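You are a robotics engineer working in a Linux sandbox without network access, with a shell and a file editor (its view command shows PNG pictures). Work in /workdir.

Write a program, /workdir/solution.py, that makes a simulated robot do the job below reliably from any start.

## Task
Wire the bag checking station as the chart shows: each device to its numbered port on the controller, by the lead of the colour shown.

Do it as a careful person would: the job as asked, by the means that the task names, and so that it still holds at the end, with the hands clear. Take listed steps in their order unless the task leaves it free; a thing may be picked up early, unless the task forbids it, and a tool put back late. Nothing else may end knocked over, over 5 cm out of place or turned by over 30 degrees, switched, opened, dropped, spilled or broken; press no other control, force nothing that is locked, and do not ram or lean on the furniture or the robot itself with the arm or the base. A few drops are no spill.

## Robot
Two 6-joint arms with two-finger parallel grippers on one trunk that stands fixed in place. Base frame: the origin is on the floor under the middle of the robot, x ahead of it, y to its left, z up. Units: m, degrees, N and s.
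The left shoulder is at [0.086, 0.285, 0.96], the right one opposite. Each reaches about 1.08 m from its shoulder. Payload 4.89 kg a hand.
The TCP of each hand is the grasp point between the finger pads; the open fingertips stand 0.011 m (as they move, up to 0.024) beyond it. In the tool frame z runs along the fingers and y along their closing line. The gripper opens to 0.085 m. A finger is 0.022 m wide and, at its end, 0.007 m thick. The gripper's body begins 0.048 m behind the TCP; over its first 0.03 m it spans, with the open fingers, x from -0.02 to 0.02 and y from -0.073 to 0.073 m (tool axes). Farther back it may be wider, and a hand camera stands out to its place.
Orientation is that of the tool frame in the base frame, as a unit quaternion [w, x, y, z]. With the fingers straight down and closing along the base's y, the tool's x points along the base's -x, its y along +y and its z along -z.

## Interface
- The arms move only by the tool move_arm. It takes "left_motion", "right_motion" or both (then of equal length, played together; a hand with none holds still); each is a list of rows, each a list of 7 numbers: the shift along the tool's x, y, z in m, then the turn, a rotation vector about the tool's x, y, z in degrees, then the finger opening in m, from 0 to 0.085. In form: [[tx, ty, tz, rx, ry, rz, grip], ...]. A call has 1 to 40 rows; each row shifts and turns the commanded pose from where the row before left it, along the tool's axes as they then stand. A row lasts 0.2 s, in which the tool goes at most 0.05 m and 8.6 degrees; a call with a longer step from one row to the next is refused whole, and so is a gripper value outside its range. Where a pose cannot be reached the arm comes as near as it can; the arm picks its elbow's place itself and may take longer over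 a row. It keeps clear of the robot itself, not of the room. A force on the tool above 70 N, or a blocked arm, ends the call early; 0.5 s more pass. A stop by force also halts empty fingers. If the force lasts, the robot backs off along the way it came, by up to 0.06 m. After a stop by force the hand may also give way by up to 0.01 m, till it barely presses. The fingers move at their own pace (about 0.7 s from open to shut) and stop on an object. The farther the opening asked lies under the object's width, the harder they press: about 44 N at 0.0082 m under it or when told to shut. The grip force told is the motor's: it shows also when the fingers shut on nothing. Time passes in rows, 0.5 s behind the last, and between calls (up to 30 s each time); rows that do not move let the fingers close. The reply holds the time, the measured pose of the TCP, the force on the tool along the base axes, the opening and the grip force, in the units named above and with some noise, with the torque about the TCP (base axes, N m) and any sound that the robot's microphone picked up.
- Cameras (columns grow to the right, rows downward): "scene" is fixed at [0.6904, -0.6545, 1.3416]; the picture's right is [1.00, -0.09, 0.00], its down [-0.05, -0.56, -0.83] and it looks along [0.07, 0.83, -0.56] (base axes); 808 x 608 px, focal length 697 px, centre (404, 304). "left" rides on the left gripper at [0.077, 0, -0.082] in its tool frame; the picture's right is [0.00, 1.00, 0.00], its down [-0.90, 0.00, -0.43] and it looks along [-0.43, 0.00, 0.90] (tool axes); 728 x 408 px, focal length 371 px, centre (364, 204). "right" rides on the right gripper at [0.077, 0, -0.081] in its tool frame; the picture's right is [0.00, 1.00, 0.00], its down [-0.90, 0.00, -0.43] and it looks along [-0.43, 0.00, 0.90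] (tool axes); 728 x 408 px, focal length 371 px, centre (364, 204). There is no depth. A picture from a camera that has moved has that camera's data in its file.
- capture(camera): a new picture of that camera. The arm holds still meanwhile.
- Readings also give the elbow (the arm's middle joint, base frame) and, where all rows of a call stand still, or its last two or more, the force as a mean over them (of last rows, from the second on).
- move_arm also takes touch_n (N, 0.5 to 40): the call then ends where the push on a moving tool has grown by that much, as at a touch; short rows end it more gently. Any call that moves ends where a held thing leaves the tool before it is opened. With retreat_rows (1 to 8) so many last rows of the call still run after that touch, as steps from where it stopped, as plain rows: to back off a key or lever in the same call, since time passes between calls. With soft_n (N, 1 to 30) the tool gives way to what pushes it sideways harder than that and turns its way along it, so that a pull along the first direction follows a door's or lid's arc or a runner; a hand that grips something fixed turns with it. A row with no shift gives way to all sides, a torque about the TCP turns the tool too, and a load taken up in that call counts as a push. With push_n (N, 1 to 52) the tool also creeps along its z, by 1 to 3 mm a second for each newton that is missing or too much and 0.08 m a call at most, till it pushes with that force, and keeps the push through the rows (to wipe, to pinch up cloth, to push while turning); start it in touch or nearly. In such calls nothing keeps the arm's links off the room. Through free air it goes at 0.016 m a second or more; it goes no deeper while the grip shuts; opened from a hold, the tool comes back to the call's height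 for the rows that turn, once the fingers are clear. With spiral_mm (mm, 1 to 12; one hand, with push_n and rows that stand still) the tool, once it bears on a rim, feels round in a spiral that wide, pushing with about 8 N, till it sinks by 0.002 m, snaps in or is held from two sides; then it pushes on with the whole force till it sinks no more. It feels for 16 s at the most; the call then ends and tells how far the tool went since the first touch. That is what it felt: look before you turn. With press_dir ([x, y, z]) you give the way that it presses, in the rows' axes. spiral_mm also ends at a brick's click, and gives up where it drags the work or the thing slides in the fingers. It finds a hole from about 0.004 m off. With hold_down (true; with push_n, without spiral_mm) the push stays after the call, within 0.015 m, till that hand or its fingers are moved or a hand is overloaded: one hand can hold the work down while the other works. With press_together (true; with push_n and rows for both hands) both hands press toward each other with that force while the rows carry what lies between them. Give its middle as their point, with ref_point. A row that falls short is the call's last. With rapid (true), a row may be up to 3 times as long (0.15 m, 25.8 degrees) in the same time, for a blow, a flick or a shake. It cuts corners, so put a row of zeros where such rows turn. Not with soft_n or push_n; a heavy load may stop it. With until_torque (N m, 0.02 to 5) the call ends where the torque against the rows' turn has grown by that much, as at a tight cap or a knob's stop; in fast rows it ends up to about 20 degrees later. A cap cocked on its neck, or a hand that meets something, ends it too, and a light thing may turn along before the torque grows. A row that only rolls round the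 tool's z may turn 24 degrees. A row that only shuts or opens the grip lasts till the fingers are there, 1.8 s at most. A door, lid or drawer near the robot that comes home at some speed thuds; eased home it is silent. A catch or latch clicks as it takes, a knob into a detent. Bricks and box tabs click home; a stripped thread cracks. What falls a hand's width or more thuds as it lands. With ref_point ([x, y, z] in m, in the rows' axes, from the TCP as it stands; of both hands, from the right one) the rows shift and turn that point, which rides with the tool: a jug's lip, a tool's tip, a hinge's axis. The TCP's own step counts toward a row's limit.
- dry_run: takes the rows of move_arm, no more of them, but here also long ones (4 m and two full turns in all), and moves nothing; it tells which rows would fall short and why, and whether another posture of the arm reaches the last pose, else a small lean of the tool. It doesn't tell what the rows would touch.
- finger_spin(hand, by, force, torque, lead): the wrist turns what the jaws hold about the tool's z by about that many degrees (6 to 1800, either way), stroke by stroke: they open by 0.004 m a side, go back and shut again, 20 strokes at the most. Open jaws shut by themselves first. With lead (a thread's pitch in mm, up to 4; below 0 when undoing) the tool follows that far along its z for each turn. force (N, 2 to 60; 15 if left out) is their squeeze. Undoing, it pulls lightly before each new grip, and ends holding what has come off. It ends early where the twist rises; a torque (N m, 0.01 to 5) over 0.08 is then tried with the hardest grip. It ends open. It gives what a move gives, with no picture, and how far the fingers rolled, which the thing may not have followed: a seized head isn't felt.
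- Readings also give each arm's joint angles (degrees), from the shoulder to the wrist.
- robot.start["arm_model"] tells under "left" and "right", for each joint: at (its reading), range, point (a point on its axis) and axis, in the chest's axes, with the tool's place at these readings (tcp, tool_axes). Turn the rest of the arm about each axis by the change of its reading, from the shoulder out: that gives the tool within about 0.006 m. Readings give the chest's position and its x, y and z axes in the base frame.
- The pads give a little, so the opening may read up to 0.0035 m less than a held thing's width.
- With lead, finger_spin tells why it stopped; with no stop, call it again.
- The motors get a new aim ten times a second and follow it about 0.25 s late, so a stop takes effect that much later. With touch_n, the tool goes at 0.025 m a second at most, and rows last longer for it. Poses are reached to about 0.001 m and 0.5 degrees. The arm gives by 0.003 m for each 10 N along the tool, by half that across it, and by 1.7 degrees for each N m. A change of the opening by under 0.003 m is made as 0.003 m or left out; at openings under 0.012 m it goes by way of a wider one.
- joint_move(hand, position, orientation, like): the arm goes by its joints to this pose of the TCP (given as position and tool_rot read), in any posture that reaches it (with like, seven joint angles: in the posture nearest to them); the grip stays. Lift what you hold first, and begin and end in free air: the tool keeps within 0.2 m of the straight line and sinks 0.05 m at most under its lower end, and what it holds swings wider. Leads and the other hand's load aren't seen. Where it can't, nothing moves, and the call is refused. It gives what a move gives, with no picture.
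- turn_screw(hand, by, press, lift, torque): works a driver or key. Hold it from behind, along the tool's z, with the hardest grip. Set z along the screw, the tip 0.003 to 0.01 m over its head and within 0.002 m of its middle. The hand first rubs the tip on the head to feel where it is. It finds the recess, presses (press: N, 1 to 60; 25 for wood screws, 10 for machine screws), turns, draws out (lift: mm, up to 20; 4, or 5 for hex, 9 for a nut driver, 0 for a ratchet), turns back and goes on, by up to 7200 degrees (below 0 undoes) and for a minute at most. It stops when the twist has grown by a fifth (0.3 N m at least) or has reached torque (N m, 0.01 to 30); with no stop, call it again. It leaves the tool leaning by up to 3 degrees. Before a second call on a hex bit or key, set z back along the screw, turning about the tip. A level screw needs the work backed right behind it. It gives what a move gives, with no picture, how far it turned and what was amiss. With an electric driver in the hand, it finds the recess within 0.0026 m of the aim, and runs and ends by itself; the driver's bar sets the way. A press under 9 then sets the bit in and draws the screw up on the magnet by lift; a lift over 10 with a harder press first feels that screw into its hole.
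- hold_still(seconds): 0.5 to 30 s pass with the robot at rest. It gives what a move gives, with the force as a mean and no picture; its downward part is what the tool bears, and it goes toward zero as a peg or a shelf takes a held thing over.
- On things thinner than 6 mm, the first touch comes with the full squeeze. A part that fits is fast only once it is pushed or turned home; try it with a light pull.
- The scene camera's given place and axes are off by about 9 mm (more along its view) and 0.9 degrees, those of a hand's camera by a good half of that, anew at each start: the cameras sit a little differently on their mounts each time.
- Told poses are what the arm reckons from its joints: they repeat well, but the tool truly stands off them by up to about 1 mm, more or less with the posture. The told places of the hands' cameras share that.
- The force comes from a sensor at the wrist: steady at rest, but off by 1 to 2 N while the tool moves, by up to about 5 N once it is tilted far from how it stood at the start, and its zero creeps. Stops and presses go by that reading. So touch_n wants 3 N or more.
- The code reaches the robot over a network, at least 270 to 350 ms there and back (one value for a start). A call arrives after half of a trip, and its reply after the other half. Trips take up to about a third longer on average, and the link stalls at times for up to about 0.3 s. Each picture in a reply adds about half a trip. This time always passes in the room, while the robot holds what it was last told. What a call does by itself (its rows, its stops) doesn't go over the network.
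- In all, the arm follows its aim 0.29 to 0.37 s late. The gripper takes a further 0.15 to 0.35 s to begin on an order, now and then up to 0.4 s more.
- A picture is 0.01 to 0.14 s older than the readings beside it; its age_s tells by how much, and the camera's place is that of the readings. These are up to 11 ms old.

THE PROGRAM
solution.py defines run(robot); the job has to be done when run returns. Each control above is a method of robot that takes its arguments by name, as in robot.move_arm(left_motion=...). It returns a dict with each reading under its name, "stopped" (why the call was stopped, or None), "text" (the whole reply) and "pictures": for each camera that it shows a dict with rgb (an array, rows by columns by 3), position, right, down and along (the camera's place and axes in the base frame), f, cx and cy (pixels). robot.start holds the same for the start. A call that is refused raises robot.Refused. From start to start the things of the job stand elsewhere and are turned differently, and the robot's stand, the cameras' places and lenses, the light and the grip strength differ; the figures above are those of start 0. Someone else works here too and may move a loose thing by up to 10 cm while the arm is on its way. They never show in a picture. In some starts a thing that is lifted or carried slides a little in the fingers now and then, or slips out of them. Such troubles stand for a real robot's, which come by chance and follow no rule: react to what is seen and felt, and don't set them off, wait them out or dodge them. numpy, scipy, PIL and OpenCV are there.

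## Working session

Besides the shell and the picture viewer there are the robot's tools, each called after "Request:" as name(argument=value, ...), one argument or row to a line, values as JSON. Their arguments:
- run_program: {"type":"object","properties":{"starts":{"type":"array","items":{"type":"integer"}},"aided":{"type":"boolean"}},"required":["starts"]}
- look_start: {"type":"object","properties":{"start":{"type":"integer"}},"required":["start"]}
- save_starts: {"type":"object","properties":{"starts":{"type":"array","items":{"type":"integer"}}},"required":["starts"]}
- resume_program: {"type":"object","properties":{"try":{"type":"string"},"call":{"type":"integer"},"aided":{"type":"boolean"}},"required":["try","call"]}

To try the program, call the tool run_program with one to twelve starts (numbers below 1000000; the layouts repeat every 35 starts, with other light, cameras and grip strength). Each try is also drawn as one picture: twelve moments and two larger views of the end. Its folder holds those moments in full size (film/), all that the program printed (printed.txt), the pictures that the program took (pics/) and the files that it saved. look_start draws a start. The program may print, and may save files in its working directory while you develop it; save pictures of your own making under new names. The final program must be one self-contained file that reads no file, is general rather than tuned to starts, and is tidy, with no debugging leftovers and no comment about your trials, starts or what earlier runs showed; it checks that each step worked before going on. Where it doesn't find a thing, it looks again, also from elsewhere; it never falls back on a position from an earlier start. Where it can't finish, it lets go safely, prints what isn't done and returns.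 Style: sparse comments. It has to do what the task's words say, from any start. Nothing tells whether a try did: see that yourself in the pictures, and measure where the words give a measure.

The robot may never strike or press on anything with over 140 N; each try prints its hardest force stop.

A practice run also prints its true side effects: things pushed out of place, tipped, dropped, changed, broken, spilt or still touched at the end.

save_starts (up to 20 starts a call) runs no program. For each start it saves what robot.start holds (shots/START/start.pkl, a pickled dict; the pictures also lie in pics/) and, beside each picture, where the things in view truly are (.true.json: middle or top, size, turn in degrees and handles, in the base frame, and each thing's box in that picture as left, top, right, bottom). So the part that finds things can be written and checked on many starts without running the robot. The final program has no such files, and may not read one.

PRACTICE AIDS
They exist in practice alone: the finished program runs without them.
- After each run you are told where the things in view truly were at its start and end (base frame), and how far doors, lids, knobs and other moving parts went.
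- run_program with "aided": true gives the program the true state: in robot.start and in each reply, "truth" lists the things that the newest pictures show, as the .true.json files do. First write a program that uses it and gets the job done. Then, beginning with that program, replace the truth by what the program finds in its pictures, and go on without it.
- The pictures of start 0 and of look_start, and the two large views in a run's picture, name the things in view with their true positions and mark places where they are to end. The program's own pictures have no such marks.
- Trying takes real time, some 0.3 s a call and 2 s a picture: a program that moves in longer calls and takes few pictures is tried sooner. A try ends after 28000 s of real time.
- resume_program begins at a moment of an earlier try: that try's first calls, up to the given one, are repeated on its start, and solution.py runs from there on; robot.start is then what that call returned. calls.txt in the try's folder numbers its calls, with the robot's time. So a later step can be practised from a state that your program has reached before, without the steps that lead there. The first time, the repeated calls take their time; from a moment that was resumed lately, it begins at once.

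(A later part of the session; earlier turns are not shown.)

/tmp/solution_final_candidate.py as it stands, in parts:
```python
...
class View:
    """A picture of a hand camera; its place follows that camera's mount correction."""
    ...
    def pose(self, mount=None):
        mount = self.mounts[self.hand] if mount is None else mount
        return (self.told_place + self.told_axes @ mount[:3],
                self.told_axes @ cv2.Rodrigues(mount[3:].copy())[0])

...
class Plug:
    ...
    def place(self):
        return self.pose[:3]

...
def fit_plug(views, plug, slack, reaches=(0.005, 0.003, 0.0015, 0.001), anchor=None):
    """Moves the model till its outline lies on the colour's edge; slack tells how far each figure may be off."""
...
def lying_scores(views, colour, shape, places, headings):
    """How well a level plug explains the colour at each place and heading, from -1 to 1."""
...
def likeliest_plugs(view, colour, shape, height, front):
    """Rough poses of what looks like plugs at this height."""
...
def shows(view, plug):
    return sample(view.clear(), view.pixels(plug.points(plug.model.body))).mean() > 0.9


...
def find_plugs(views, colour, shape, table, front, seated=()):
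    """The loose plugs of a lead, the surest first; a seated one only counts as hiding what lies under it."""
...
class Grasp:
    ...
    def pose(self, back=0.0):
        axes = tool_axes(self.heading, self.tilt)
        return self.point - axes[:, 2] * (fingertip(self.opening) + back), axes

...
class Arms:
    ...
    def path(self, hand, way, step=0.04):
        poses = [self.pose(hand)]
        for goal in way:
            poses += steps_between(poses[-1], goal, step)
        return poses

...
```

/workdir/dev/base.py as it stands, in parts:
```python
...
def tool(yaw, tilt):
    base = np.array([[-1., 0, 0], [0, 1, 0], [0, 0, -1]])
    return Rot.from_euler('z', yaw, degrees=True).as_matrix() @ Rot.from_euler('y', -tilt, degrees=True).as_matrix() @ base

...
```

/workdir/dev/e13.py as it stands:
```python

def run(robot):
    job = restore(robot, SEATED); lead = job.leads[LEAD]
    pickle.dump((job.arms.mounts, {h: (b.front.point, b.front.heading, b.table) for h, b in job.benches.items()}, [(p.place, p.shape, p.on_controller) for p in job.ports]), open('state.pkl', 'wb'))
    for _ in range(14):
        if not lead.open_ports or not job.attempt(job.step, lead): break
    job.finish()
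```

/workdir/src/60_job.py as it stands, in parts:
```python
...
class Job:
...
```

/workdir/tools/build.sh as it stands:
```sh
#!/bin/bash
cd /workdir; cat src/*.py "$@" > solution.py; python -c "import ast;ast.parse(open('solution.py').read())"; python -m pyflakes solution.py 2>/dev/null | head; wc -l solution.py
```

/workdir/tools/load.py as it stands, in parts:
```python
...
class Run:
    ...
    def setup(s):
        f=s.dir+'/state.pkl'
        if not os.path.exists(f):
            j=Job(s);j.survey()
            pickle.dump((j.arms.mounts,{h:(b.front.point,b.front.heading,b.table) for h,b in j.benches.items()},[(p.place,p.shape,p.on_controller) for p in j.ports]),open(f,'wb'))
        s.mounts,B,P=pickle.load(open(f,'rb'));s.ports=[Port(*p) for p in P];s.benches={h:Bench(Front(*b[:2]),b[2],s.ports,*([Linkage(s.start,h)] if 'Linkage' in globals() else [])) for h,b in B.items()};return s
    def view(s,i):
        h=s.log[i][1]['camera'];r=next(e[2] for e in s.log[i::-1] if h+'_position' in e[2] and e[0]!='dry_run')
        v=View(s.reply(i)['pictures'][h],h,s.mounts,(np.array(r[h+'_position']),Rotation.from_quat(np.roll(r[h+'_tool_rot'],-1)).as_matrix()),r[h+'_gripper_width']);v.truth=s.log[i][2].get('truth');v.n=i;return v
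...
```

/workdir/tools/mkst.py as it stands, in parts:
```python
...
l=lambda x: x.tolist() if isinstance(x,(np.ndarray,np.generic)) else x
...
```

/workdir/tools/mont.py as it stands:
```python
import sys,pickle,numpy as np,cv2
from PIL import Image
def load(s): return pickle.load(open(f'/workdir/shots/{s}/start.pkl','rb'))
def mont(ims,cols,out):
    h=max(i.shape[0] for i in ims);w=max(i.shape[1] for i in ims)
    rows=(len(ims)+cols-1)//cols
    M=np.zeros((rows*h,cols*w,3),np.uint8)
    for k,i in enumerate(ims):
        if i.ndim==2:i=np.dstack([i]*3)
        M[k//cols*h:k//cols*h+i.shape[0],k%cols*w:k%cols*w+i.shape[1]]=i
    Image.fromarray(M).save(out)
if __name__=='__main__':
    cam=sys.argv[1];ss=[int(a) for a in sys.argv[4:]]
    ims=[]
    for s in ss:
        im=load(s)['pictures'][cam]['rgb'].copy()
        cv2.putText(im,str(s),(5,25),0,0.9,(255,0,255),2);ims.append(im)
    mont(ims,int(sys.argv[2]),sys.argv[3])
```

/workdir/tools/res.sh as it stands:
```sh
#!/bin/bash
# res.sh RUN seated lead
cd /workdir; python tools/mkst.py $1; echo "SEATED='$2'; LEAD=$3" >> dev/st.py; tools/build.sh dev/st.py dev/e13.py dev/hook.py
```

View /workdir/view/a.png

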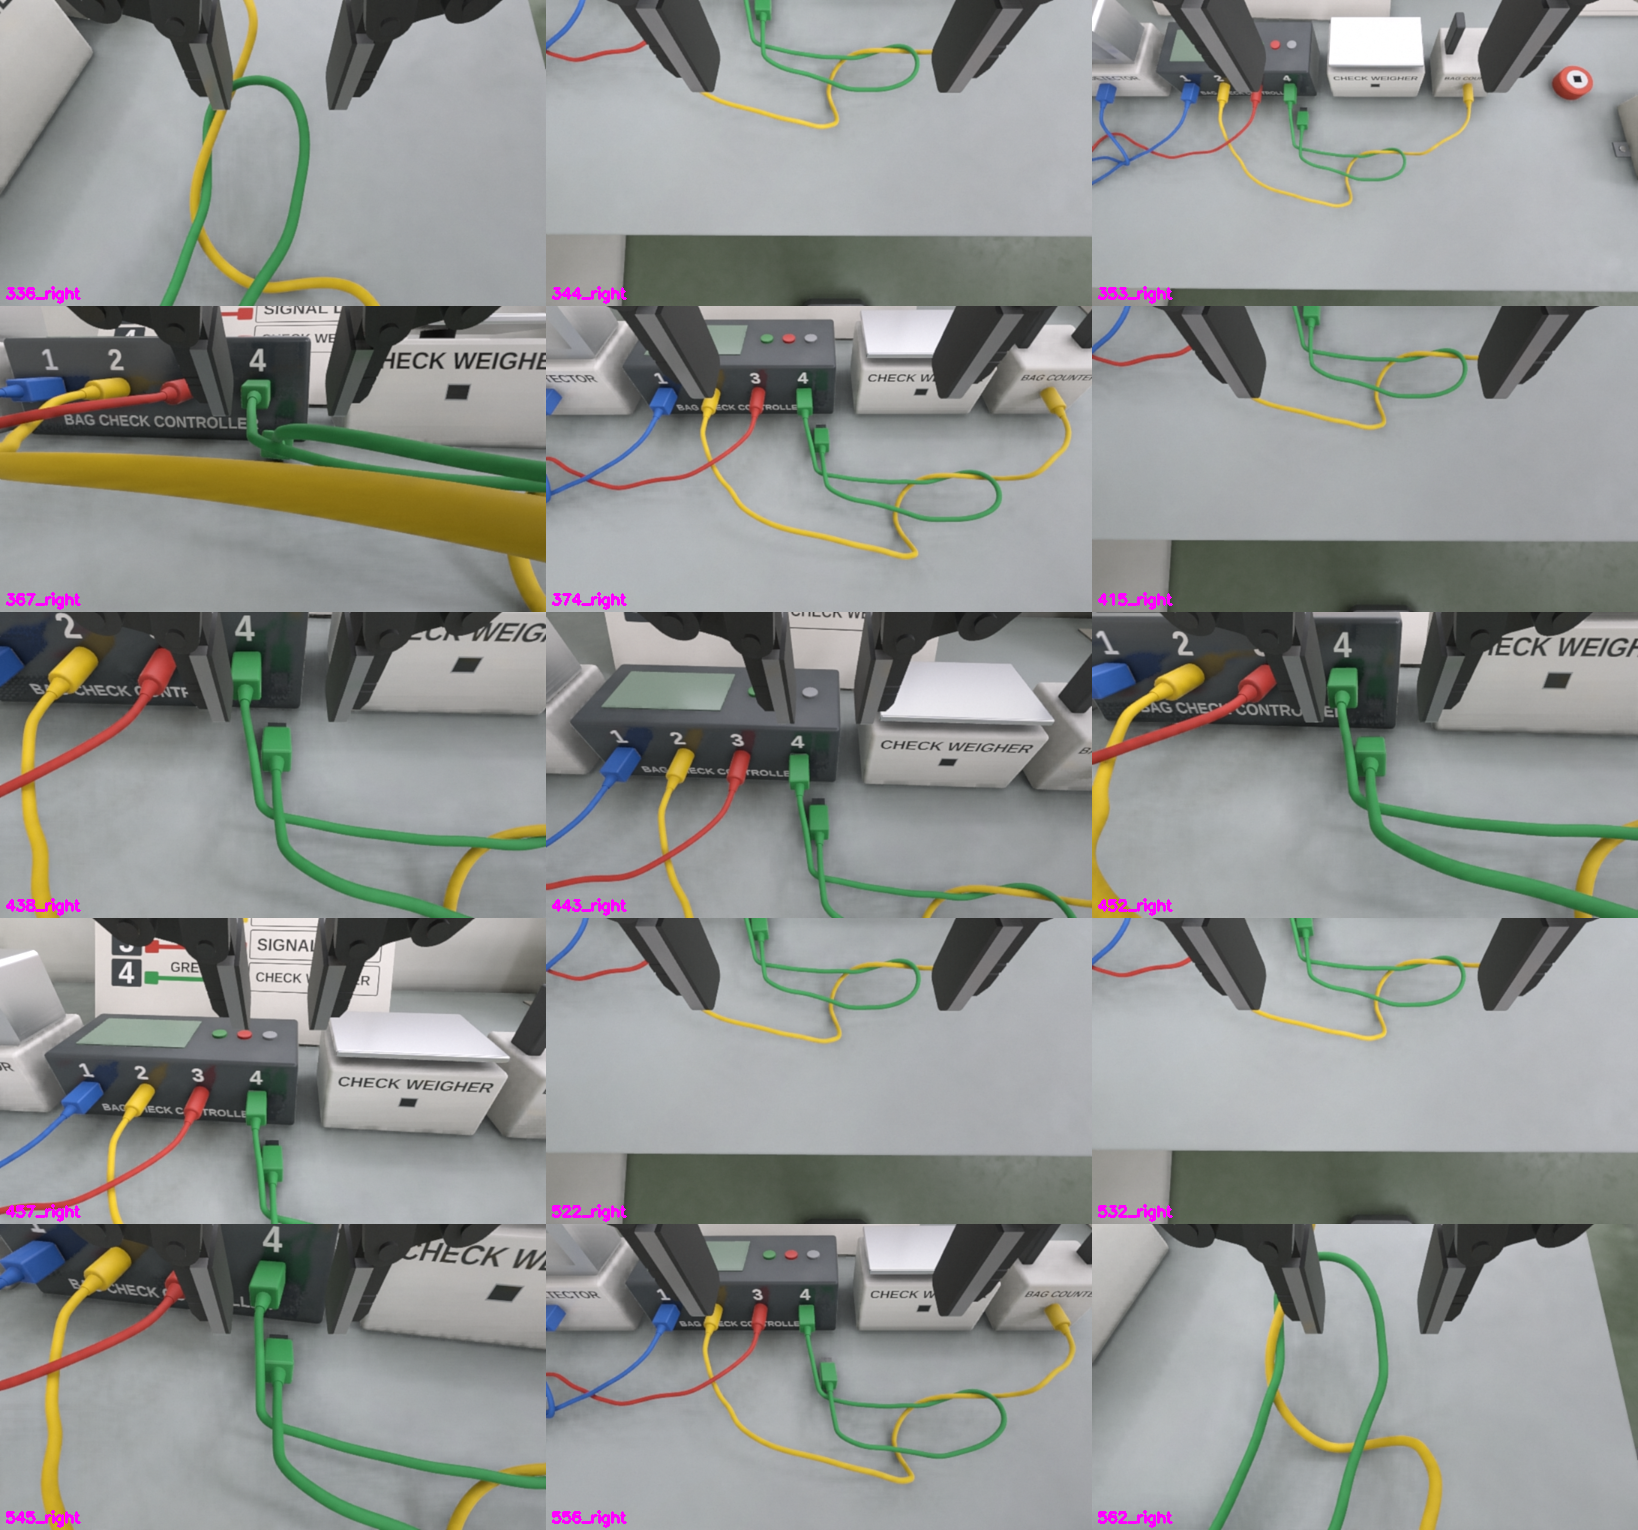

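```bash
cd /workdir && sed -n 106,136p src/40_plan.py; sed -n 178,472p src/40_plan.py
```

```text
class Clutter:
    """Tells where leads may be, leaving out the given pieces of the own one and what is thinner than thickness."""

    def __init__(self, views, place, own=None, left_out=(), colours=HUES, margin=0.0015, thickness=0.0):
        self.maps, self.level = [], place[2] + 0.005
        for view in views:
            scale = magnification(view, place)
            masks = {colour: cv2.morphologyEx(colour_mask(view, colour), cv2.MORPH_OPEN, disc(thickness / 2 * scale)) for colour in HUES}
            skipped, grown = cover(view, left_out, 0.002 * scale), disc(margin * scale)
            leads = np.max([mask * (colour in colours) & ~(skipped * (colour == own)) for colour, mask in masks.items()], 0)
            self.maps.append((view, cv2.dilate(leads, grown), view.clear() & ~cv2.dilate(np.max(list(masks.values()), 0), grown)))

    def taken(self, points):
        """Low points may be hidden by the own lead; higher ones have to show a lead in every view."""
        shown, ruled_out = np.zeros((2, len(points)), bool)
        for view, leads, bare in self.maps:
            pixels = view.pixels(points)
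            on = sample(leads, pixels) > 0.5
            shown |= on
            ruled_out |= np.where(points[:, 2] > self.level, ~on & (sample(view.clear(), pixels) > 0.5), sample(bare, pixels) > 0.5)
        return shown & ~ruled_out

    def footprint(self, bench, place):
        """What is taken round a place, as a search tree on the table's plane."""
        grid = box_corners(np.arange(-0.2, 0.2, 0.004), np.arange(-0.2, 0.2, 0.004), np.arange(0.002, 0.04, 0.005))
        grid += place * [1, 1, 0] + bench.table * UP
        grid = grid[bench.front.gap(grid) > 0]
        return cKDTree(grid[self.taken(grid), :2])


@dataclass


def plug_holds(bench, views, plug):
    """Ways to lift the plug just to lay it elsewhere; the fingertips stay above any cord beside it."""
    parts, half = plug_parts(plug)[:2], plug.model.width / 2
    cords, plugs = (Clutter(views, plug.place, plug.colour, parts, thickness=thickness) for thickness in (0.0, 0.01))
    holds = []
    for about, tilt, along in product((0, 180), (0.0, 15.0, 30.0, 45.0), (0.0, 0.008, -0.008)):
        heading, middle = wrap(plug.heading + about), plug.points([along, 0, 0]) * [1, 1, 0]
        point = middle + 0.006 * (tilt > 0) * toward(heading) + (bench.table + 0.0015 + 0.011 * np.sin(np.radians(tilt))) * UP
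        hold = Grasp(point, heading, tilt, plug.model.width + 0.009)
        if hold.fits(bench, 0.003):
            raised = tilt < 20 and cords.taken(hold.swept(half + 0.001, half + 0.001)).sum() > 20
            hold.point += 0.0027 * raised * UP
            swept = hold.swept(half + 0.002, half + 0.002)
            over = plug.points(box_corners(along + np.arange(-0.011, 0.0111, 0.001), (-0.002, 0, 0.002), (0.007, 0.01)))
            hold.crowding = (cords.taken(swept[swept[:, 2] > bench.table + 0.009 * raised]).sum() + 5 * plugs.taken(swept).sum()
                             + 5 * cords.taken(over).sum() + tilt ** 2 / 20 + 2000 * abs(along) + abs(heading) / 6)
            holds.append(hold)
    return sorted(holds, key=lambda hold: hold.crowding)


def trace_cord(view, views, colour, start, heading, table):
    """Points along a cord in one view, 5 mm apart; at a fork it keeps to what lies on the table."""
    maps = {each: cv2.GaussianBlur(evidence(each, colour), (0, 0), 1.0) for each in views}
    points, unseen = [view.on_plane(view.pixels(start), UP * (table + 0.002), UP)], 0
    bends = np.arange(-48.0, 49.0, 4.0)
    ways = np.array([toward(bend) for bend in bends])
    while len(points) < 160 and unseen < 5:
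        ahead = points[-1] + np.multiply.outer([0.003, 0.005, 0.007, 0.009, 0.012], ways @ turn("z", heading).T)
        levels = {each: sample(maps[each], each.pixels(ahead)) for each in views}
        lying = 0.6 * levels[view] + 0.4 * np.min(list(levels.values()), 0)
        best = np.argmax(ndimage.gaussian_filter1d(lying.mean(0), 1.5) - 0.15 * (bends / 48) ** 2)
        if levels[view][:, best].mean() < -0.2:
            break
        unseen = unseen + 1 if levels[view][1, best] < 0.1 else 0
        heading += bends[best]
        points.append(ahead[1, best])
    return np.array(points[:len(points) - unseen])


def cord_pieces(cord):
    return [point + box_corners(*[(-0.003, 0.003)] * 3) for point in cord]


@dataclass
class Site:
    """A place on a cord: how much cord runs to the plug, how much of that is slack, and the ways to pinch it."""
    place: np.ndarray
    length: float
    slack: float
    pinches: list
    cost: float


def cord_sites(bench, views, lead, cord):
    """Where the cord lies on the table and can be pinched."""
    sites = []
    for k in range(4, len(cord) - 2, 2):
        stretch, tries = cord[k - 2:k + 3], lead.tries("drag", cord[k], 0.02)
        if tries > 1 or bench.front.gap(cord[k]) > TABLE_DEPTH - 0.015 or any(
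                sample(evidence(view, lead.colour), view.pixels(stretch)).mean() < -0.1 for view in views):
            continue
        along, pinches = heading_of(stretch[-1] - stretch[0]), []
        for tilt, heading in product((0.0, 15.0, 30.0), sorted((along, wrap(along + 180)), key=abs)):
            point = cord[k] + 0.0075 * (tilt > 0) * toward(heading) + (0.011 * np.sin(np.radians(tilt)) - 0.0015) * UP
            pinch = Grasp(point, heading, tilt, 0.016)
            if bench.room(pinch.pose(), pinch.opening) > 0.006:
                pinches.append(pinch)
        if pinches:
            clutter = Clutter(views, cord[k], lead.colour, cord_pieces(cord[max(0, k - 8):k + 9]), margin=0.001)
            crowding = clutter.taken(pinches[0].swept(0.003, 0.003)).sum()
            slack = 0.005 * k - np.linalg.norm(cord[k] - cord[0])
            cost = 0.005 * k + 2 * slack + 0.004 * min(crowding, 200) + 0.3 * tries + 0.001 * pinches[0].tilt
            sites.append(Site(cord[k], 0.005 * k, slack, pinches, cost))
    chosen = []
    for site in sorted(sites, key=lambda site: site.cost):
        if len(chosen) < 4 and all(abs(site.length - other.length) > 0.025 for other in chosen):
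            site.pinches = [pinch for pinch in site.pinches if pinch.fits(bench, 0.005)]
            chosen += [site] * bool(site.pinches)
    return chosen


@dataclass
class Drag:
    """The pinched cord is lifted, swung round its plug and drawn away from it."""
    plug: Plug
    site: Site
    swing: float
    draw: float
    pinches: list

    @property
    def arm(self):
        return (self.site.place - self.plug.place) * [1, 1, 0]

    def shift(self, swing, draw):
        return turn("z", swing) @ self.arm * (1 + draw / np.linalg.norm(self.arm)) - self.arm

    def end(self):
        return self.site.place + self.shift(self.swing, self.draw + self.site.slack / 2)

    def way(self, pose):
        lift, draw = np.clip(0.35 * self.site.length, 0.015, 0.09), self.draw + self.site.slack / 2
        short = lift ** 2 / (2 * np.linalg.norm(self.arm))
        stages = [(0, 0, 0.012), *((swing, -short, lift) for swing in np.linspace(0, self.swing, 4)),
                  (self.swing, draw - short, lift), (self.swing, draw, 0.015)]
        return [(self.site.place + self.shift(swing, out) + turn("z", swing) @ (pose[0] - self.site.place) + up * UP,
                 turn("z", swing) @ pose[1]) for swing, out, up in stages]

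    def landed(self, part=1.0):
        """The plug afterwards, if it makes this part of the turn."""
        way = turn("z", self.swing) @ self.arm / np.linalg.norm(self.arm)
        trailing = wrap(heading_of(-self.arm) - self.plug.heading) * min(1.0, self.site.length / 0.15)
        heading = wrap(self.plug.heading + part * (self.swing + trailing))
        return Plug(self.plug.colour, self.plug.shape, np.r_[self.plug.place + self.draw * way, heading, 0, 0])


@dataclass
class Lift:
    """The plug itself is lifted and laid down elsewhere."""
    plug: Plug
    shift: np.ndarray
    swing: float
    pinches: list

    def way(self, pose):
        return [(self.plug.place + part * self.shift + turn("z", part * self.swing) @ (pose[0] - self.plug.place) + up * UP,
                 turn("z", part * self.swing) @ pose[1]) for part, up in ((0, LIFT), (0.5, LIFT), (1, LIFT), (1, 0.0005))]

    def landed(self, part=1.0):
        """The plug afterwards, if its cord lets it keep this part of the move."""
        heading = wrap(self.plug.heading + part * self.swing)
        return Plug(self.plug.colour, self.plug.shape, np.r_[self.plug.place + part * self.shift, heading, 0, 0])


@dataclass
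class Handover:
    """One hand holds a plug up by its tip; as the hands lean apart, the other gets it a quarter turn round."""
    giver: str
    lift: Lift

    @property
    def raised(self):
        plug = self.lift.landed()
        plug.pose[2] += LIFT
        return plug

    def leaning(self, hand, pose):
        plug = self.raised
        lean = roll(plug.heading, 45 if hand == "right" else -45)
        return plug.place + lean @ (pose[0] - plug.place), lean @ pose[1]

    def offer(self, pose):
        way = self.lift.way(pose)
        return [*way[:2], self.leaning(self.giver, way[2])]

    def reach(self):
        return [self.leaning(other_than(self.giver), plug_grasp(self.raised).pose(back)) for back in (0.12, 0.025, -0.002)]


def tip_pinch(plug, about):
    return Grasp(plug.place + turn("z", plug.heading) @ [0.027, 0, -0.003], wrap(plug.heading + about), 0.0, 0.022)


def plan_handover(benches, givers, lead, plug):
    """A handover that both arms have room for, about midway between the lead's ports."""
    for giver, about, aside, gap in product(givers, (0, 180), (0.0, 0.05, -0.05), (0.13, 0.17)):
        bench, pinch = benches[giver], tip_pinch(plug, about)
        spot = bench.at(np.mean([bench.front.along(port.place) for port in lead.ports]) + aside, gap, 0.025)
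        handover = Handover(giver, Lift(plug, spot - plug.place, wrap(bench.front.heading - plug.heading), [pinch]))
        if (pinch.fits(bench, 0.004) and bench.allows([pinch.pose(), *handover.offer(pinch.pose())], pinch.opening, 0.004)
                and benches[other_than(giver)].allows(handover.reach(), 0.032, 0.004)):
            return handover
    raise Trouble("there is no room to turn the plug over")


def overhang(bench, views, colour):
    """Where a cord runs over the table's edge, if one does."""
    rim = bench.at(np.arange(*(bench.front.along(bench.ports[k].place) + beyond for k, beyond in ((0, -0.1), (-1, 0.15))), 0.001),
                   TABLE_DEPTH + 0.012, 0.002)
    levels = ndimage.gaussian_filter1d(sum(sample(colour_mask(view, colour), view.pixels(rim)) for view in views), 3.0)
    return rim[np.argmax(levels)] if levels.max() > 0.3 else None


def hanging_pinch(views, colour, rim):
    """A pinch square to the hanging cord, close behind its plug."""
    grid = rim + np.moveaxis(np.mgrid[-0.14:0.02:0.002, -0.14:0.14:0.002, -0.38:0.04:0.003], 0, -1)
    shown = np.all([sample(cv2.dilate(colour_mask(view, colour), disc(1)), view.pixels(grid)) > 0.5 for view in views], 0)
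    if shown.sum() < 30:
        raise DeadEnd("nothing was seen to hang from the table")
    pieces = ndimage.label(ndimage.maximum_filter(shown, 5))[0] * shown
    cord = grid[pieces == np.argmax(np.bincount(pieces[shown]))]
    reach = np.linalg.norm(cord - rim, axis=1)
    length = max(0.85 * reach.max() - 0.04, min(reach.max(), 0.03))
    middle, higher = (cord[np.argsort(np.abs(reach - each))[:60]].mean(0) for each in (length, length - 0.05))
    way = (higher - middle) / max(np.linalg.norm(higher - middle), 1e-6)
    heading, tilt = heading_of(way * [1, 1 - way[2] ** 2, 0] + [0.4, 0, 0]), np.clip(np.degrees(np.arcsin(way[2])), 0, 45)
    return Grasp(middle + 0.015 * tool_axes(heading, tilt)[:, 2], heading, tilt, 0.05)


def haul_way(bench, views, lead, pinch):
    """Takes a hanging plug up and lays it in the open, pointing toward its port."""
    front, (start, axes) = bench.front, pinch.pose()
    goal, other = (front.along(port.place) for port in sorted(lead.ports, key=lambda port: bool(port.seated)))
    heading, middle = front.heading + 100 * np.sign(goal - other), bench.at((goal + other) / 2, 0.15, 0.0)
    taken = Clutter(views, middle, colours=set(HUES) - {lead.colour}).footprint(bench, middle)

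    def cost(spot):
        plug = spot - np.outer((0.02, 0.04, 0.06), toward(heading))
        return 0.2 * abs(front.gap(spot) - 0.12) - min(0.03, taken.query(plug[:, :2])[0].min())

    spots = [bench.at(along, gap, 0.015) for along in np.linspace(goal, other, 21)[3:13] for gap in (0.09, 0.12, 0.15, 0.18)]
    for spot in sorted(spots, key=cost):
        way = [(bench.at(front.along(start), TABLE_DEPTH + 0.07, start[2] - bench.table), axes),
               (bench.at(front.along(start), TABLE_DEPTH + 0.07, 0.13), tool_axes(pinch.heading, pinch.tilt / 2)),
               Grasp(spot + 0.08 * UP, heading, 0, 0).pose(), Grasp(spot, heading, 0, 0).pose()]
        if bench.allows(way, 0.02, 0.003):
            return way
    raise DeadEnd("there is no room to lay the hanging plug")


class Remedies:
    """The ways to get a plug that cannot be taken as it lies into the open, each with a cost."""

    def __init__(self, bench, views, lead, plug):
        self.bench, self.views, self.lead, self.plug = bench, views, lead, plug
        boot = plug.points([-plug.model.length / 2 - 0.011, 0, 0])
        self.cord = max((trace_cord(view, views, plug.colour, boot, plug.heading + 180, bench.table) for view in views), key=len)
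        self.near_edge = np.clip((bench.front.gap(self.cord).max() - TABLE_DEPTH + 0.06) / 0.04, 0, 1)
        wired, parts = {port.seated for port in bench.ports} - {plug.colour}, plug_parts(plug) + cord_pieces(self.cord[:24])
        self.wired, self.others, self.own, self.plugs = (
            Clutter(views, plug.place, plug.colour, parts, colours, thickness=thickness).footprint(bench, plug.place)
            for colours, thickness in ((wired, 0.0), (set(HUES) - {plug.colour}, 0.0), ([plug.colour], 0.0), (HUES, 0.01)))

    def overdrawn(self, place, goal, length):
        """Whether a place this far along the cord cannot go to the goal because the lead's other end is plugged in."""
        sure = max(self.lead.span + 0.05, 0.005 * len(self.cord) - 0.05) - length
        return any(port.seated and np.linalg.norm(goal - port.place) > max(sure, np.linalg.norm(place - port.place))
                   for port in self.lead.ports)

    def landing(self, landed, floppy):
        line = landed.points(np.outer((-0.025, -0.012, 0, 0.012, 0.026), [1, 0, 0]))[:, :2]
        others, own = (max(0.0, 1 - tree.query(line)[0].min() / 0.03) for tree in (self.others, self.own))
        return ((0.6 - 0.3 * floppy) * others + 0.6 * (1 - floppy) * own + 0.004 * max(0.0, abs(landed.heading) - 100)
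                + 8 * max(0.0, self.bench.front.gap(landed.place) - TABLE_DEPTH + 0.06) + 12 * max(0.0, 0.03 - self.room(landed)))

    def room(self, landed):
        return self.bench.room(plug_grasp(landed).pose(), 0.032)

    def drags(self):
        for site, swing, draw in product(cord_sites(self.bench, self.views, self.lead, self.cord),
                                         np.arange(-90, 91, 15.0), (0.03, 0.05, 0.07, 0.09, 0.12)):
            drag = Drag(self.plug, site, swing, draw, site.pinches)
            end, landed, floppy = drag.end(), drag.landed(), min(1.0, site.length / 0.2)
            if self.bench.front.gap(end) < TABLE_DEPTH + 0.01 and not self.overdrawn(site.place, end, site.length):
                passed = [self.cord[:round(site.length / 0.005)], np.linspace(self.plug.place, landed.place, 25),
                          np.linspace(site.place, end, 25)]
                snags = sum(self.wired.query(line[:, :2])[0].min() < 0.004 for line in passed)
                yield (0.2 + site.cost + 0.2 * snags + 0.5 * np.linalg.norm(end - site.place) + self.landing(landed, floppy)
                       + self.near_edge * (0.1 + 3 * draw) + 0.003 * floppy * max(0.0, abs(swing) - 45)
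                       + 12 * max(0.0, 0.015 - self.room(drag.landed(1 - 0.6 * floppy)))), drag

    def lifts(self):
        plug = self.plug
        tries, nearby = (self.lead.tries("lift", plug.place, within) for within in (0.01, 0.06))
        holds = plug_holds(self.bench, self.views, plug) if tries < 3 else []
        holds = holds[2 * tries:] or holds
        holds = [hold for hold in holds if hold.crowding < holds[0].crowding + 30]
        # A rolled plug stays rolled in the fingers; drawn by its cord it is free to turn.
        hardship = 0.2 * tries + 0.1 * nearby + self.lead.tries("rolled", plug.place)
        tail = self.cord[20] if len(self.cord) > 20 else plug.points([-0.125, 0, 0])
        steps = np.arange(-0.12, 0.121, 0.015)
        for x, y, swing in product(steps, steps, (-40, 0, 40)) if holds else ():
            shift = np.array([x, y, 0.0])
            lift = Lift(plug, shift, wrap(heading_of(plug.place + shift - tail) - plug.heading) + swing, holds)
            backward = np.linalg.norm(plug.place - tail) - np.linalg.norm(plug.place + shift - tail)
            if (0.02 * min(1 + nearby, 4) < np.hypot(x, y) < 0.15 and self.bench.front.gap(plug.place + shift) > 0.05
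                    and not self.overdrawn(plug.place, plug.place + shift, 0.0)):
                buries = self.plugs.query(np.linspace(tail, plug.place + shift, 20)[8:, :2])[0].min() < 0.008
                yield (0.0015 * holds[0].crowding + hardship + np.hypot(x, y) + 3 * max(0.0, backward)
                       + 0.002 * abs(swing) + 0.0005 * abs(lift.swing) + 0.2 * buries + self.landing(lift.landed(), 0.0)), lift

    def best(self, takers):
        """The cheapest remedy that the arm has room for, with one pinch; after it one of the takers should get the plug."""
        least, best = np.inf, None
        parts = (1.0, 0.5) if self.lead.tries("lift", self.plug.place, 0.12) > 1 else (1.0,)
        for cost, remedy in sorted([*self.drags(), *self.lifts()], key=lambda item: item[0]):
            for part in parts:
                if cost < least and not any(plug_grasp(remedy.landed(part)).fits(taker, 0.006) for taker in takers):
                    cost += 0.4 * part
            for pinch in remedy.pinches:
                if cost < least and self.bench.allows(remedy.way(pinch.pose()), pinch.opening, 0.003):
                    least, best = cost, replace(remedy, pinches=[pinch])
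        return best
```

```bash
cd /workdir && sed -n 1,126p src/35_table.py; cat src/15_colour.py; sed -n 1,70p src/10_view.py
```

```text
# ---------------------------------------------------------------- what lies on the table

def cover(view, parts, grow=0):
    """1 on the pixels of these convex pieces."""
    mask = np.zeros(view.grey.shape, np.uint8)
    for part in parts:
        corners = np.clip(view.pixels(part), -3e3, 3e3) * 16
        cv2.fillConvexPoly(mask, cv2.convexHull(corners.astype(np.int32)), 1, shift=4)
    return cv2.dilate(mask, disc(grow))


def disc(radius):
    return cv2.getStructuringElement(cv2.MORPH_ELLIPSE, (2 * round(radius) + 1,) * 2)


def magnification(view, place):
    return view.lens[0, 0] / np.linalg.norm(place - view.pose()[0])


def evidence(view, colour):
    """1 on the colour, 0 off it, a half where another lead or the hand may hide it."""
    if ("evidence", colour) not in view.kept:
        others = cv2.dilate(np.max([colour_mask(view, c) for c in HUES if c != colour], 0), disc(1))
        level = np.where(colour_mask(view, colour), 1.0, 0.5 * others)
        view.kept["evidence", colour] = np.where(view.clear(), level - 0.5, 0.0).astype(np.float32)
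    return view.kept["evidence", colour]


def lying_scores(views, colour, shape, places, headings):
    """How well a level plug explains the colour at each place and heading, from -1 to 1."""
    model = MODELS[shape]
    x, y = model.length / 2, model.width / 2
    groups = [(0.40, [(a * x, b * y, 0, 0) for a in (-0.8, -0.4, 0, 0.4, 0.8) for b in (-0.7, 0, 0.7)]),
              (0.20, [(-x - a, 0, 0, 0) for a in (0.004, 0.008, 0.012, 0.016)]),
              (-0.15, [(x, b * y, 1, 0) for b in (-0.6, 0, 0.6)] + [(x + 0.004, 0, 1, 0)]),
              (-0.15, [(a * x, b * y, 0, b) for a in (-0.7, 0, 0.7) for b in (-1, 1)]),
              (-0.10, [(-x - a, b * y, -1, 0) for a in (0.001, 0.006) for b in (-1, 1)])]
    marks = np.array([mark for _, group in groups for mark in group])
    weights = np.concatenate([[weight / len(group)] * len(group) for weight, group in groups])
    axes = np.array([turn("z", heading)[:, :2] for heading in headings])
    offsets, outward = (np.einsum("hij,mj->hmi", axes, marks[:, k:k + 2]) for k in (0, 2))
    total = 0
    for view in views:
        sight = places - view.pose()[0]
        lean = np.einsum("hmi,pi->phm", outward, sight / np.abs(sight[:, 2:]))
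        points = places[:, None, None] + offsets + outward * (0.002 + 0.4 * model.height * np.abs(lean))[..., None]
        total = total + 2 * sample(evidence(view, colour), view.pixels(points)) @ weights
    return total / len(views)


def plug_parts(plug):
    return [plug.points(part) for part in (plug.model.body, plug.model.boot, plug.model.metal)]


def likeliest_plugs(view, colour, shape, height, front):
    """Rough poses of what looks like plugs at this height."""
    cell, corner = 0.002, front.at(-0.8, height)
    flat = view.flatten(evidence(view, colour) + 0.5, corner, front.rightward * cell, -front.inward * cell, (800, 220))
    own = view.flatten(colour_mask(view, colour), corner, front.rightward * cell, -front.inward * cell, (800, 220))
    filled = cv2.filter2D(flat, -1, disc(3) / disc(3).sum(), borderType=cv2.BORDER_CONSTANT)
    some = cv2.filter2D(own.astype(np.float32), -1, disc(3) / disc(3).sum(), borderType=cv2.BORDER_CONSTANT)
    rows, columns = np.nonzero((filled > 0.7) & (some > 0.35) & ~cv2.erode(own, disc(11)).astype(bool))
    if not len(rows):
        return []
    places = (corner + np.outer(columns, front.rightward * cell) - np.outer(rows, front.inward * cell))[:1500]
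    headings = np.arange(-180, 180, 10.0)
    scores = lying_scores([view], colour, shape, places, headings)
    found = []
    while scores.max() > 0.45 and len(found) < 6:
        k, h = np.unravel_index(np.argmax(scores), scores.shape)
        found.append(Plug(colour, shape, np.r_[places[k], headings[h], 0, 0]))
        scores[np.linalg.norm(places - places[k], axis=1) < 0.011] = -1
    return found


def shows(view, plug):
    return sample(view.clear(), view.pixels(plug.points(plug.model.body))).mean() > 0.9


def apart(first, second):
    """The least distance between the axes of two plugs' bodies."""
    axis = np.outer(np.linspace(-0.011, 0.011, 7), [1, 0, 0])
    return cKDTree(first.points(axis)).query(second.points(axis))[0].min()


def find_plugs(views, colour, shape, table, front, seated=()):
    """The loose plugs of a lead, the surest first; a seated one only counts as hiding what lies under it."""
    found = []
    hidden = {view: cover(view, [part for plug in seated for part in plug_parts(plug)], 2) for view in views}
    for view in views:
        evidence(view, colour)[hidden[view] > 0] = 0.0
    for view in views:
        for guess in likeliest_plugs(view, colour, shape, table + MODELS[shape].height / 2, front):
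            if any(np.linalg.norm(guess.place - plug.place) < 0.004 and abs(wrap(guess.heading - plug.heading)) < 20
                   and plug.fit > 0.7 for plug in found):
                continue
            if sample(hidden[view], view.pixels(guess.place[None]))[0]:
                continue
            showing = [v for v in views if shows(v, guess)]
            slack = [0.01, 0.01, 0.004 if len(showing) > 1 else 0.001, 20, 6, 6 if shape == "square" else 0.1]
            plug = fit_plug(showing, guess, slack) if showing else guess
            if plug.fit > 0.3:
                if plug.place[2] < guess.place[2] + 0.003:
                    plug = fit_plug(showing, plug, [0.01, 0.01, 0.0002, *slack[3:]], (0.002, 0.001), guess.pose)
                likeness = lying_scores(showing, colour, shape, plug.place[None], [plug.heading])[0, 0]
                plug.fit = min(plug.fit, 1.0) * likeness
                found.append(plug)
    plugs = []
    for plug in sorted(found, key=lambda plug: -plug.fit):
        if plug.fit > 0.2 and front.gap(plug.place) > 0.004 and all(apart(plug, other) > 0.009 for other in plugs):
            plugs.append(plug)
    return plugs[:2 - len(seated)]


def look_again(view, plug, front):
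    """The plug as a close view has it."""
    guesses = [plug] + [guess for guess in likeliest_plugs(view, plug.colour, plug.shape, plug.place[2], front)
                        if np.linalg.norm(guess.place - plug.place) < 0.01 and abs(wrap(guess.heading - plug.heading)) < 45]
    slack = [0.01, 0.01, 0.0007, 20, 4, 6 if plug.shape == "square" else 0.1]
    found = max((fit_plug([view], guess, slack) for guess in guesses), key=lambda found: found.fit)
    if found.fit < 0.4 or np.linalg.norm(found.place - plug.place) > 0.008:
        raise Trouble("the plug is no longer where it was")
    return found



# ---------------------------------------------------------------- colours

HUES = {"red": 3.0, "yellow": 49.0, "green": 125.0, "blue": 219.0}
CHROMA = {"red": (1.0, -0.5, -0.5), "yellow": (0.5, 0.5, -1.0), "green": (-0.5, 1.0, -0.5), "blue": (-1.0, 0.0, 1.0)}


def usual_grey(view):
    if "usual grey" not in view.kept:
        some = cv2.GaussianBlur(view.rgb.astype(np.float32), (0, 0), 0.6)[::4, ::4].reshape(-1, 3)
        view.kept["usual grey"] = np.maximum(np.median(some[some.sum(1) >= np.percentile(some.sum(1), 55)], 0), 1)
    return view.kept["usual grey"]


def balanced(view):
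    """The picture with its colour cast taken out, the usual grey at 1."""
    if "balanced" not in view.kept:
        view.kept["balanced"] = cv2.GaussianBlur(view.rgb.astype(np.float32), (0, 0), 0.6) / usual_grey(view)
    return view.kept["balanced"]


def chroma(view, colour):
    if ("chroma", colour) not in view.kept:
        view.kept["chroma", colour] = balanced(view) @ np.float32(CHROMA[colour])
    return view.kept["chroma", colour]


def colour_mask(view, colour):
    if ("mask", colour) not in view.kept:
        hue, saturation, value = cv2.split(cv2.cvtColor(balanced(view), cv2.COLOR_RGB2HSV))
        near = np.abs(wrap(hue - HUES[colour])) < (20 if colour in ("red", "yellow") else 28)
        view.kept["mask", colour] = (near & (saturation > 0.3) & (saturation * value > 0.13)).astype(np.uint8)
    return view.kept["mask", colour]


# ---------------------------------------------------------------- cameras

class View:
    """A picture of a hand camera; its place follows that camera's mount correction."""

    def __init__(self, picture, hand, mounts, tool, opening):
        self.rgb = np.ascontiguousarray(picture["rgb"])
        self.hand, self.mounts, self.tool, self.opening = hand, mounts, tool, opening
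        self.told_place = np.array(picture["position"], float)
        axes = np.array([picture["right"], picture["down"], picture["along"]], float).T
        self.told_axes = Rotation.from_matrix(axes).as_matrix()
        self.lens = np.array([[picture["f"], 0, picture["cx"] - 0.5],
                              [0, picture["f"], picture["cy"] - 0.5], [0, 0, 1]])
        self.grey = cv2.cvtColor(self.rgb, cv2.COLOR_RGB2GRAY)
        self.kept = {}

    def pose(self, mount=None):
        mount = self.mounts[self.hand] if mount is None else mount
        return (self.told_place + self.told_axes @ mount[:3],
                self.told_axes @ cv2.Rodrigues(mount[3:].copy())[0])

    def pixels(self, points):
        place, axes = self.pose()
        local = (np.asarray(points) - place) @ axes @ self.lens.T
        return local[..., :2] / np.maximum(local[..., 2:], 1e-4)

    def rays(self, pixels, mount=None):
        place, axes = self.pose(mount)
        pixels = np.asarray(pixels, float)
        flat = (pixels - self.lens[:2, 2]) / self.lens[0, 0]
        rays = np.concatenate([flat, np.ones_like(flat[..., :1])], -1) @ axes.T
        return place, rays / np.linalg.norm(rays, axis=-1, keepdims=True)

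    def on_plane(self, pixels, point, normal):
        place, rays = self.rays(pixels)
        return place + rays * ((point - place) @ normal / (rays @ normal))[..., None]

    def flatten(self, image, corner, column_step, row_step, size):
        """The image as it falls on a plane grid."""
        place, axes = self.pose()
        grid = self.lens @ axes.T @ np.array([column_step, row_step, corner - place]).T
        return cv2.warpPerspective(image, grid, size, flags=cv2.INTER_LINEAR | cv2.WARP_INVERSE_MAP)

    def clear(self):
        """1 where the hand's own fingers cannot be in the picture."""
        if "clear" not in self.kept:
            mask = np.ones(self.grey.shape, np.uint8)
            place, axes = self.tool
            for part in finger_parts(self.opening, 0.003):
                hull = cv2.convexHull(np.clip(self.pixels(place + part @ axes.T), -3e3, 3e3).astype(np.int32))
                cv2.fillConvexPoly(mask, hull, 0)
            mask[:2] = mask[-2:] = mask[:, :2] = mask[:, -2:] = 0
            self.kept["clear"] = mask
        return self.kept["clear"]


def fingertip(opening):
    """How far the fingertips stand beyond the TCP."""
    return np.sqrt(0.0575 ** 2 - (opening / 2 - 0.0055) ** 2) - 0.0329


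def box_corners(xs, ys, zs):
    return np.array([[x, y, z] for x in xs for y in ys for z in zs])


def finger_parts(opening, margin=0.0):
    """Convex pieces of both fingers and their links, in tool axes."""
    tip, half, m = fingertip(opening), opening / 2, margin
```

```bash
cd /workdir && cat > dev/e26.py <<'E'

def _only(job): pass
Job.wire = _only
E
tools/build.sh dev/e26.py dev/hook.py; sed -n 1,6p runs/074_start434/calls.txt; grep -n "capture" runs/074_start434/calls.txt | sed -n 60,90p | tr '\n' ' '; cat runs/074_start434/pics/305_right.json
```

```text
2028 solution.py
1 2.4 s move_arm
2 2.8 s capture
3 3.4 s capture
4 5.3 s move_arm
5 5.6 s capture
6 6.2 s capture
172:172 400.1 s capture 174:174 402.7 s capture 176:176 409.0 s capture 182:182 432.7 s capture 189:189 448.5 s capture 192:192 456.1 s capture 194:194 458.6 s capture 196:196 461.1 s capture 198:198 466.3 s capture 205:205 492.9 s capture 207:207 495.8 s capture 209:209 498.5 s capture 211:211 501.2 s capture 213:213 507.9 s capture 220:220 532.2 s capture 222:222 535.1 s capture 224:224 537.8 s capture 226:226 540.2 s capture 228:228 546.0 s capture 235:235 567.8 s capture 237:237 571.0 s capture 239:239 573.6 s capture 241:241 575.9 s capture 244:244 585.1 s capture 250:250 603.4 s capture 258:258 620.5 s capture 261:261 629.3 s capture 263:263 632.0 s capture 265:265 634.5 s capture 267:267 640.6 s capture 269:269 647.4 s capture {"position": [0.6456, 0.1147, 0.9979], "right": [0.0042, 1.0, 0.0037], "down": [0.8249, -0.0055, 0.5652], "along": [0.5653, 0.0006, -0.8249], "f": 371.1, "cx": 364.0, "cy": 204.0, "age_s": 0.048}
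```

Request:
resume_program(
  try="074_start434",
  call=0,
)

```text
refused: call: 1 to 565 in that try
```

Request:
resume_program(
  try="074_start434",
  call=1,
)

```text
start 434: the program ran to its end; ended at 90 s after 47 calls; force stops 0; side effects: none; picture: runs/075_start434/film.png
truly, at the start (base frame, m): blue lead middle [0.74, 0.445, 0.743]; blue plug middle [0.661, 0.334, 0.747], turned 155.0 degrees; blue plug middle [0.704, 0.313, 0.747], turned 155.0 degrees; yellow lead middle [0.772, -0.046, 0.743]; yellow plug middle [0.68, 0.094, 0.747], turned 28.0 degrees; yellow plug middle [0.712, 0.102, 0.747], turned 25.0 degrees; red lead middle [0.83, 0.463, 0.743]; red plug middle [0.763, 0.312, 0.747], turned 164.0 degrees; red plug middle [0.81, 0.299, 0.747], turned 164.0 degrees; green lead middle [0.826, -0.031, 0.744]; green plug middle [0.818, 0.105, 0.747], turned -2.0 degrees; green plug middle [0.861, 0.102, 0.747], turned -7.0 degrees
truly, at the end (base frame, m): blue lead middle [0.74, 0.445, 0.743]; blue plug middle [0.661, 0.334, 0.747], turned 155.0 degrees; blue plug middle [0.704, 0.313, 0.747], turned 155.0 degrees; yellow lead middle [0.772, -0.046, 0.743]; yellow plug middle [0.68, 0.094, 0.747], turned 28.0 degrees; yellow plug middle [0.712, 0.102, 0.747], turned 25.0 degrees; red lead middle [0.83, 0.463, 0.743]; red plug middle [0.763, 0.312, 0.747], turned 164.0 degrees; red plug middle [0.81, 0.299, 0.747], turned 164.0 degrees; green lead middle [0.826, -0.031, 0.744]; green plug middle [0.818, 0.105, 0.747], turned -2.0 degrees; green plug middle [0.861, 0.102, 0.747], turned -7.0 degrees; cracked wheel middle [0.771, -0.54, 0.824], turned -90.0 degrees
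Not done: the blue lead is not home in the controller's port 1
Not done: the blue lead is not home in its device
Not done: the yellow lead is not home in the controller's port 2
Not done: the yellow lead is not home in its device
Not done: the red lead is not home in the controller's port 3
Not done: the red lead is not home in its device
Not done: the green lead is not home in the controller's port 4
Not done: the green lead is not home in its device
```

```bash
cd /workdir && cat >> tools/load.py <<'E'

import json
def plain_view(R,run,k,opening=0.085):
    f=glob.glob(f'/workdir/runs/{run}/pics/{k:03d}_*.png')[0];h=f.split('_')[-1][:-4];J=json.load(open(f[:-4]+'.json'));J['rgb']=np.array(Image.open(f).convert('RGB'))
    ref=next(R.view(i) for i in R.files if R.log[i][1]['camera']==h)
    v=View(J,h,R.mounts,None,opening);ax=v.told_axes@ref.told_axes.T@ref.tool[1]
    v.tool=(v.told_place-ax@ref.tool[1].T@(ref.told_place-ref.tool[0]),ax);v.n=k;return v
E
cat > tools/t_air.py <<'E'
exec(open('/workdir/tools/load.py').read())
R=Run('075_start434').setup();B=R.benches['right']
for k in (0,1,2,3,4,5,7): R.ports[k].seated='x'
seat=[B.seat(R.ports[5],'green')]
for tri in ((305,307,309),(316,318,320),(329,332,334),(340,342,344),(374,376,378),(411,413,415),(518,520,522),(556,558,560)):
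    V=[plain_view(R,'074_start434',k) for k in tri];V=[V[1],V[0],V[2]]
    print(tri,[(p.pose.round(3).tolist(),round(p.fit,2)) for p in find_plugs(V,'green','square',B.table,B.front,seat)])
    for up in (0.01,0.02,0.03):
        out=[]
        for v in V:
            for g in likeliest_plugs(v,'green','square',B.table+0.007+up,B.front):
                sh=[w for w in V if shows(w,g)]
                if len(sh)<2: continue
                p=fit_plug(sh,g,[.01,.01,.01,20,20,20]);l=lying_scores(sh,'green','square',p.place[None],[p.heading])[0,0]
                out.append((round(p.fit*l,2),round(p.fit,2),len(sh),p.pose.round(3).tolist()))
        print('    ',up,sorted(out,reverse=True)[:2])
E
python tools/t_air.py
```

```text
(305, 307, 309) [([0.842, 0.12, 0.754, 10.757, -24.22, 14.02], np.float64(0.45))]
     0.01 [(np.float64(0.49), 0.78, 2, [0.841, 0.12, 0.755, 11.584, -25.134, 17.82]), (np.float64(0.48), 0.78, 2, [0.842, 0.12, 0.755, 10.829, -25.709, 14.964])]
     0.02 [(np.float64(0.48), 0.77, 2, [0.842, 0.12, 0.755, 11.639, -24.995, 17.321]), (np.float64(0.47), 0.76, 2, [0.842, 0.12, 0.755, 10.862, -25.579, 14.84])]
     0.03 [(np.float64(0.48), 0.77, 2, [0.842, 0.12, 0.755, 10.776, -25.592, 14.904]), (np.float64(0.47), 0.76, 2, [0.842, 0.12, 0.755, 10.825, -25.578, 14.819])]
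(316, 318, 320) [([0.841, 0.12, 0.755, 10.733, -23.492, 15.03], np.float64(0.48))]
     0.01 [(np.float64(0.51), 0.78, 2, [0.841, 0.12, 0.755, 11.103, -25.962, 15.739]), (np.float64(0.51), 0.78, 2, [0.841, 0.12, 0.755, 11.084, -26.001, 15.742])]
     0.02 [(np.float64(0.52), 0.78, 2, [0.841, 0.12, 0.755, 11.066, -25.962, 15.703]), (np.float64(0.51), 0.78, 2, [0.841, 0.12, 0.755, 11.227, -26.036, 15.617])]
     0.03 [(np.float64(0.52), 0.78, 2, [0.841, 0.12, 0.755, 11.017, -25.952, 15.702]), (np.float64(0.52), 0.77, 2, [0.841, 0.12, 0.756, 10.995, -25.928, 15.715])]
(329, 332, 334) [([0.838, 0.119, 0.753, 5.251, -19.508, 7.975], np.float64(0.59))]
     0.01 [(np.float64(0.6), 0.78, 2, [0.838, 0.118, 0.754, 6.082, -24.82, 8.345]), (np.float64(0.6), 0.78, 2, [0.838, 0.118, 0.753, 5.595, -21.724, 8.254])]
     0.02 [(np.float64(0.6), 0.78, 2, [0.838, 0.118, 0.754, 5.931, -24.333, 8.125]), (np.float64(0.6), 0.78, 2, [0.838, 0.118, 0.753, 5.634, -21.773, 8.246])]
     0.03 [(np.float64(0.6), 0.78, 2, [0.838, 0.118, 0.753, 5.546, -21.811, 8.261]), (np.float64(0.6), 0.77, 2, [0.838, 0.118, 0.753, 5.583, -21.709, 8.061])]
(340, 342, 344) [([0.839, 0.119, 0.751, 5.005, -18.561, 7.672], np.float64(0.6))]
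     0.01 [(np.float64(0.61), 0.79, 2, [0.839, 0.119, 0.752, 5.31, -20.9, 7.849]), (np.float64(0.6), 0.79, 2, [0.839, 0.119, 0.752, 5.357, -20.784, 7.699])]
     0.02 [(np.float64(0.61), 0.79, 2, [0.839, 0.118, 0.752, 5.357, -20.825, 7.693]), (np.float64(0.61), 0.79, 2, [0.838, 0.118, 0.752, 5.347, -20.805, 7.681])]
     0.03 [(np.float64(0.61), 0.79, 2, [0.838, 0.118, 0.752, 5.353, -20.856, 7.678]), (np.float64(0.61), 0.79, 2, [0.838, 0.118, 0.752, 5.34, -20.832, 7.664])]
(374, 376, 378) [([0.839, 0.116, 0.751, 2.163, -14.866, 2.746], np.float64(0.68))]
     0.01 [(np.float64(0.68), 0.81, 2, [0.839, 0.116, 0.751, 2.452, -17.599, 2.895]), (np.float64(0.68), 0.81, 2, [0.839, 0.116, 0.751, 2.45, -17.597, 2.891])]
     0.02 [(np.float64(0.68), 0.81, 2, [0.839, 0.116, 0.751, 2.436, -17.637, 2.846]), (np.float64(0.68), 0.81, 2, [0.839, 0.116, 0.751, 2.433, -17.626, 2.843])]
     0.03 [(np.float64(0.69), 0.81, 2, [0.839, 0.116, 0.751, 2.397, -17.565, 2.761]), (np.float64(0.68), 0.81, 2, [0.839, 0.116, 0.751, 2.42, -17.677, 2.801])]
(411, 413, 415) [([0.839, 0.116, 0.75, 1.933, -14.982, 2.086], np.float64(0.72))]
     0.01 [(np.float64(0.73), 0.82, 2, [0.839, 0.116, 0.751, 1.984, -16.459, 2.134]), (np.float64(0.73), 0.82, 2, [0.839, 0.116, 0.751, 1.982, -16.462, 2.127])]
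     0.02 [(np.float64(0.73), 0.82, 2, [0.839, 0.116, 0.751, 1.989, -16.509, 2.023]), (np.float64(0.73), 0.82, 2, [0.839, 0.116, 0.751, 1.985, -16.488, 2.001])]
     0.03 [(np.float64(0.74), 0.83, 2, [0.839, 0.116, 0.751, 1.905, -16.479, 1.882]), (np.float64(0.73), 0.82, 2, [0.839, 0.116, 0.751, 1.966, -16.535, 1.952])]
(518, 520, 522) [([0.84, 0.125, 0.746, 9.568, 0.956, 8.096], np.float64(0.48))]
     0.01 [(np.float64(0.59), 0.73, 2, [0.839, 0.125, 0.749, 10.053, -13.111, 9.161]), (np.float64(0.4), 0.56, 2, [0.83, 0.125, 0.767, 13.296, 20.202, -17.491])]
     0.02 [(np.float64(0.59), 0.73, 2, [0.839, 0.125, 0.749, 10.015, -13.319, 9.066]), (np.float64(0.42), 0.58, 2, [0.83, 0.125, 0.767, 13.267, 22.569, -17.589])]
     0.03 [(np.float64(0.36), 0.57, 2, [0.828, 0.125, 0.769, 13.786, 17.537, 0.011]), (np.float64(0.35), 0.59, 2, [0.835, 0.125, 0.755, 4.679, -10.359, -15.882])]
(556, 558, 560) [([0.814, 0.111, 0.75, 5.304, -14.397, 7.809], np.float64(0.74))]
     0.01 [(np.float64(0.74), 0.83, 3, [0.814, 0.111, 0.751, 5.386, -16.465, 7.494]), (np.float64(0.74), 0.83, 3, [0.814, 0.111, 0.751, 5.369, -16.303, 7.469])]
     0.02 [(np.float64(0.74), 0.83, 3, [0.814, 0.111, 0.751, 5.403, -16.552, 7.509]), (np.float64(0.74), 0.83, 3, [0.814, 0.111, 0.751, 5.389, -16.538, 7.5])]
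     0.03 [(np.float64(0.74), 0.83, 3, [0.814, 0.111, 0.751, 5.371, -16.436, 7.481]), (np.float64(0.71), 0.8, 3, [0.813, 0.111, 0.751, 5.332, -13.915, 8.192])]
```

```bash
cd /workdir && python - <<'E'
import glob,os
fs=sorted(int(os.path.basename(f)[:3]) for f in glob.glob('runs/074_start434/pics/*.png') if not os.path.basename(f).startswith('000'))
C=[l.split()[0] for l in open('runs/074_start434/calls.txt') if 'capture' in l]
print(len(fs),len(C));print([(f,c) for f,c in zip(fs,C) if f in (227,280,294,302,305,374,395,411)])
E
tools/res.sh 075_start434 0123457 3
```

```text
206 206
[(227, '189'), (280, '237'), (294, '250'), (302, '258'), (305, '261'), (374, '326'), (395, '347'), (411, '362')]
2050 solution.py
```

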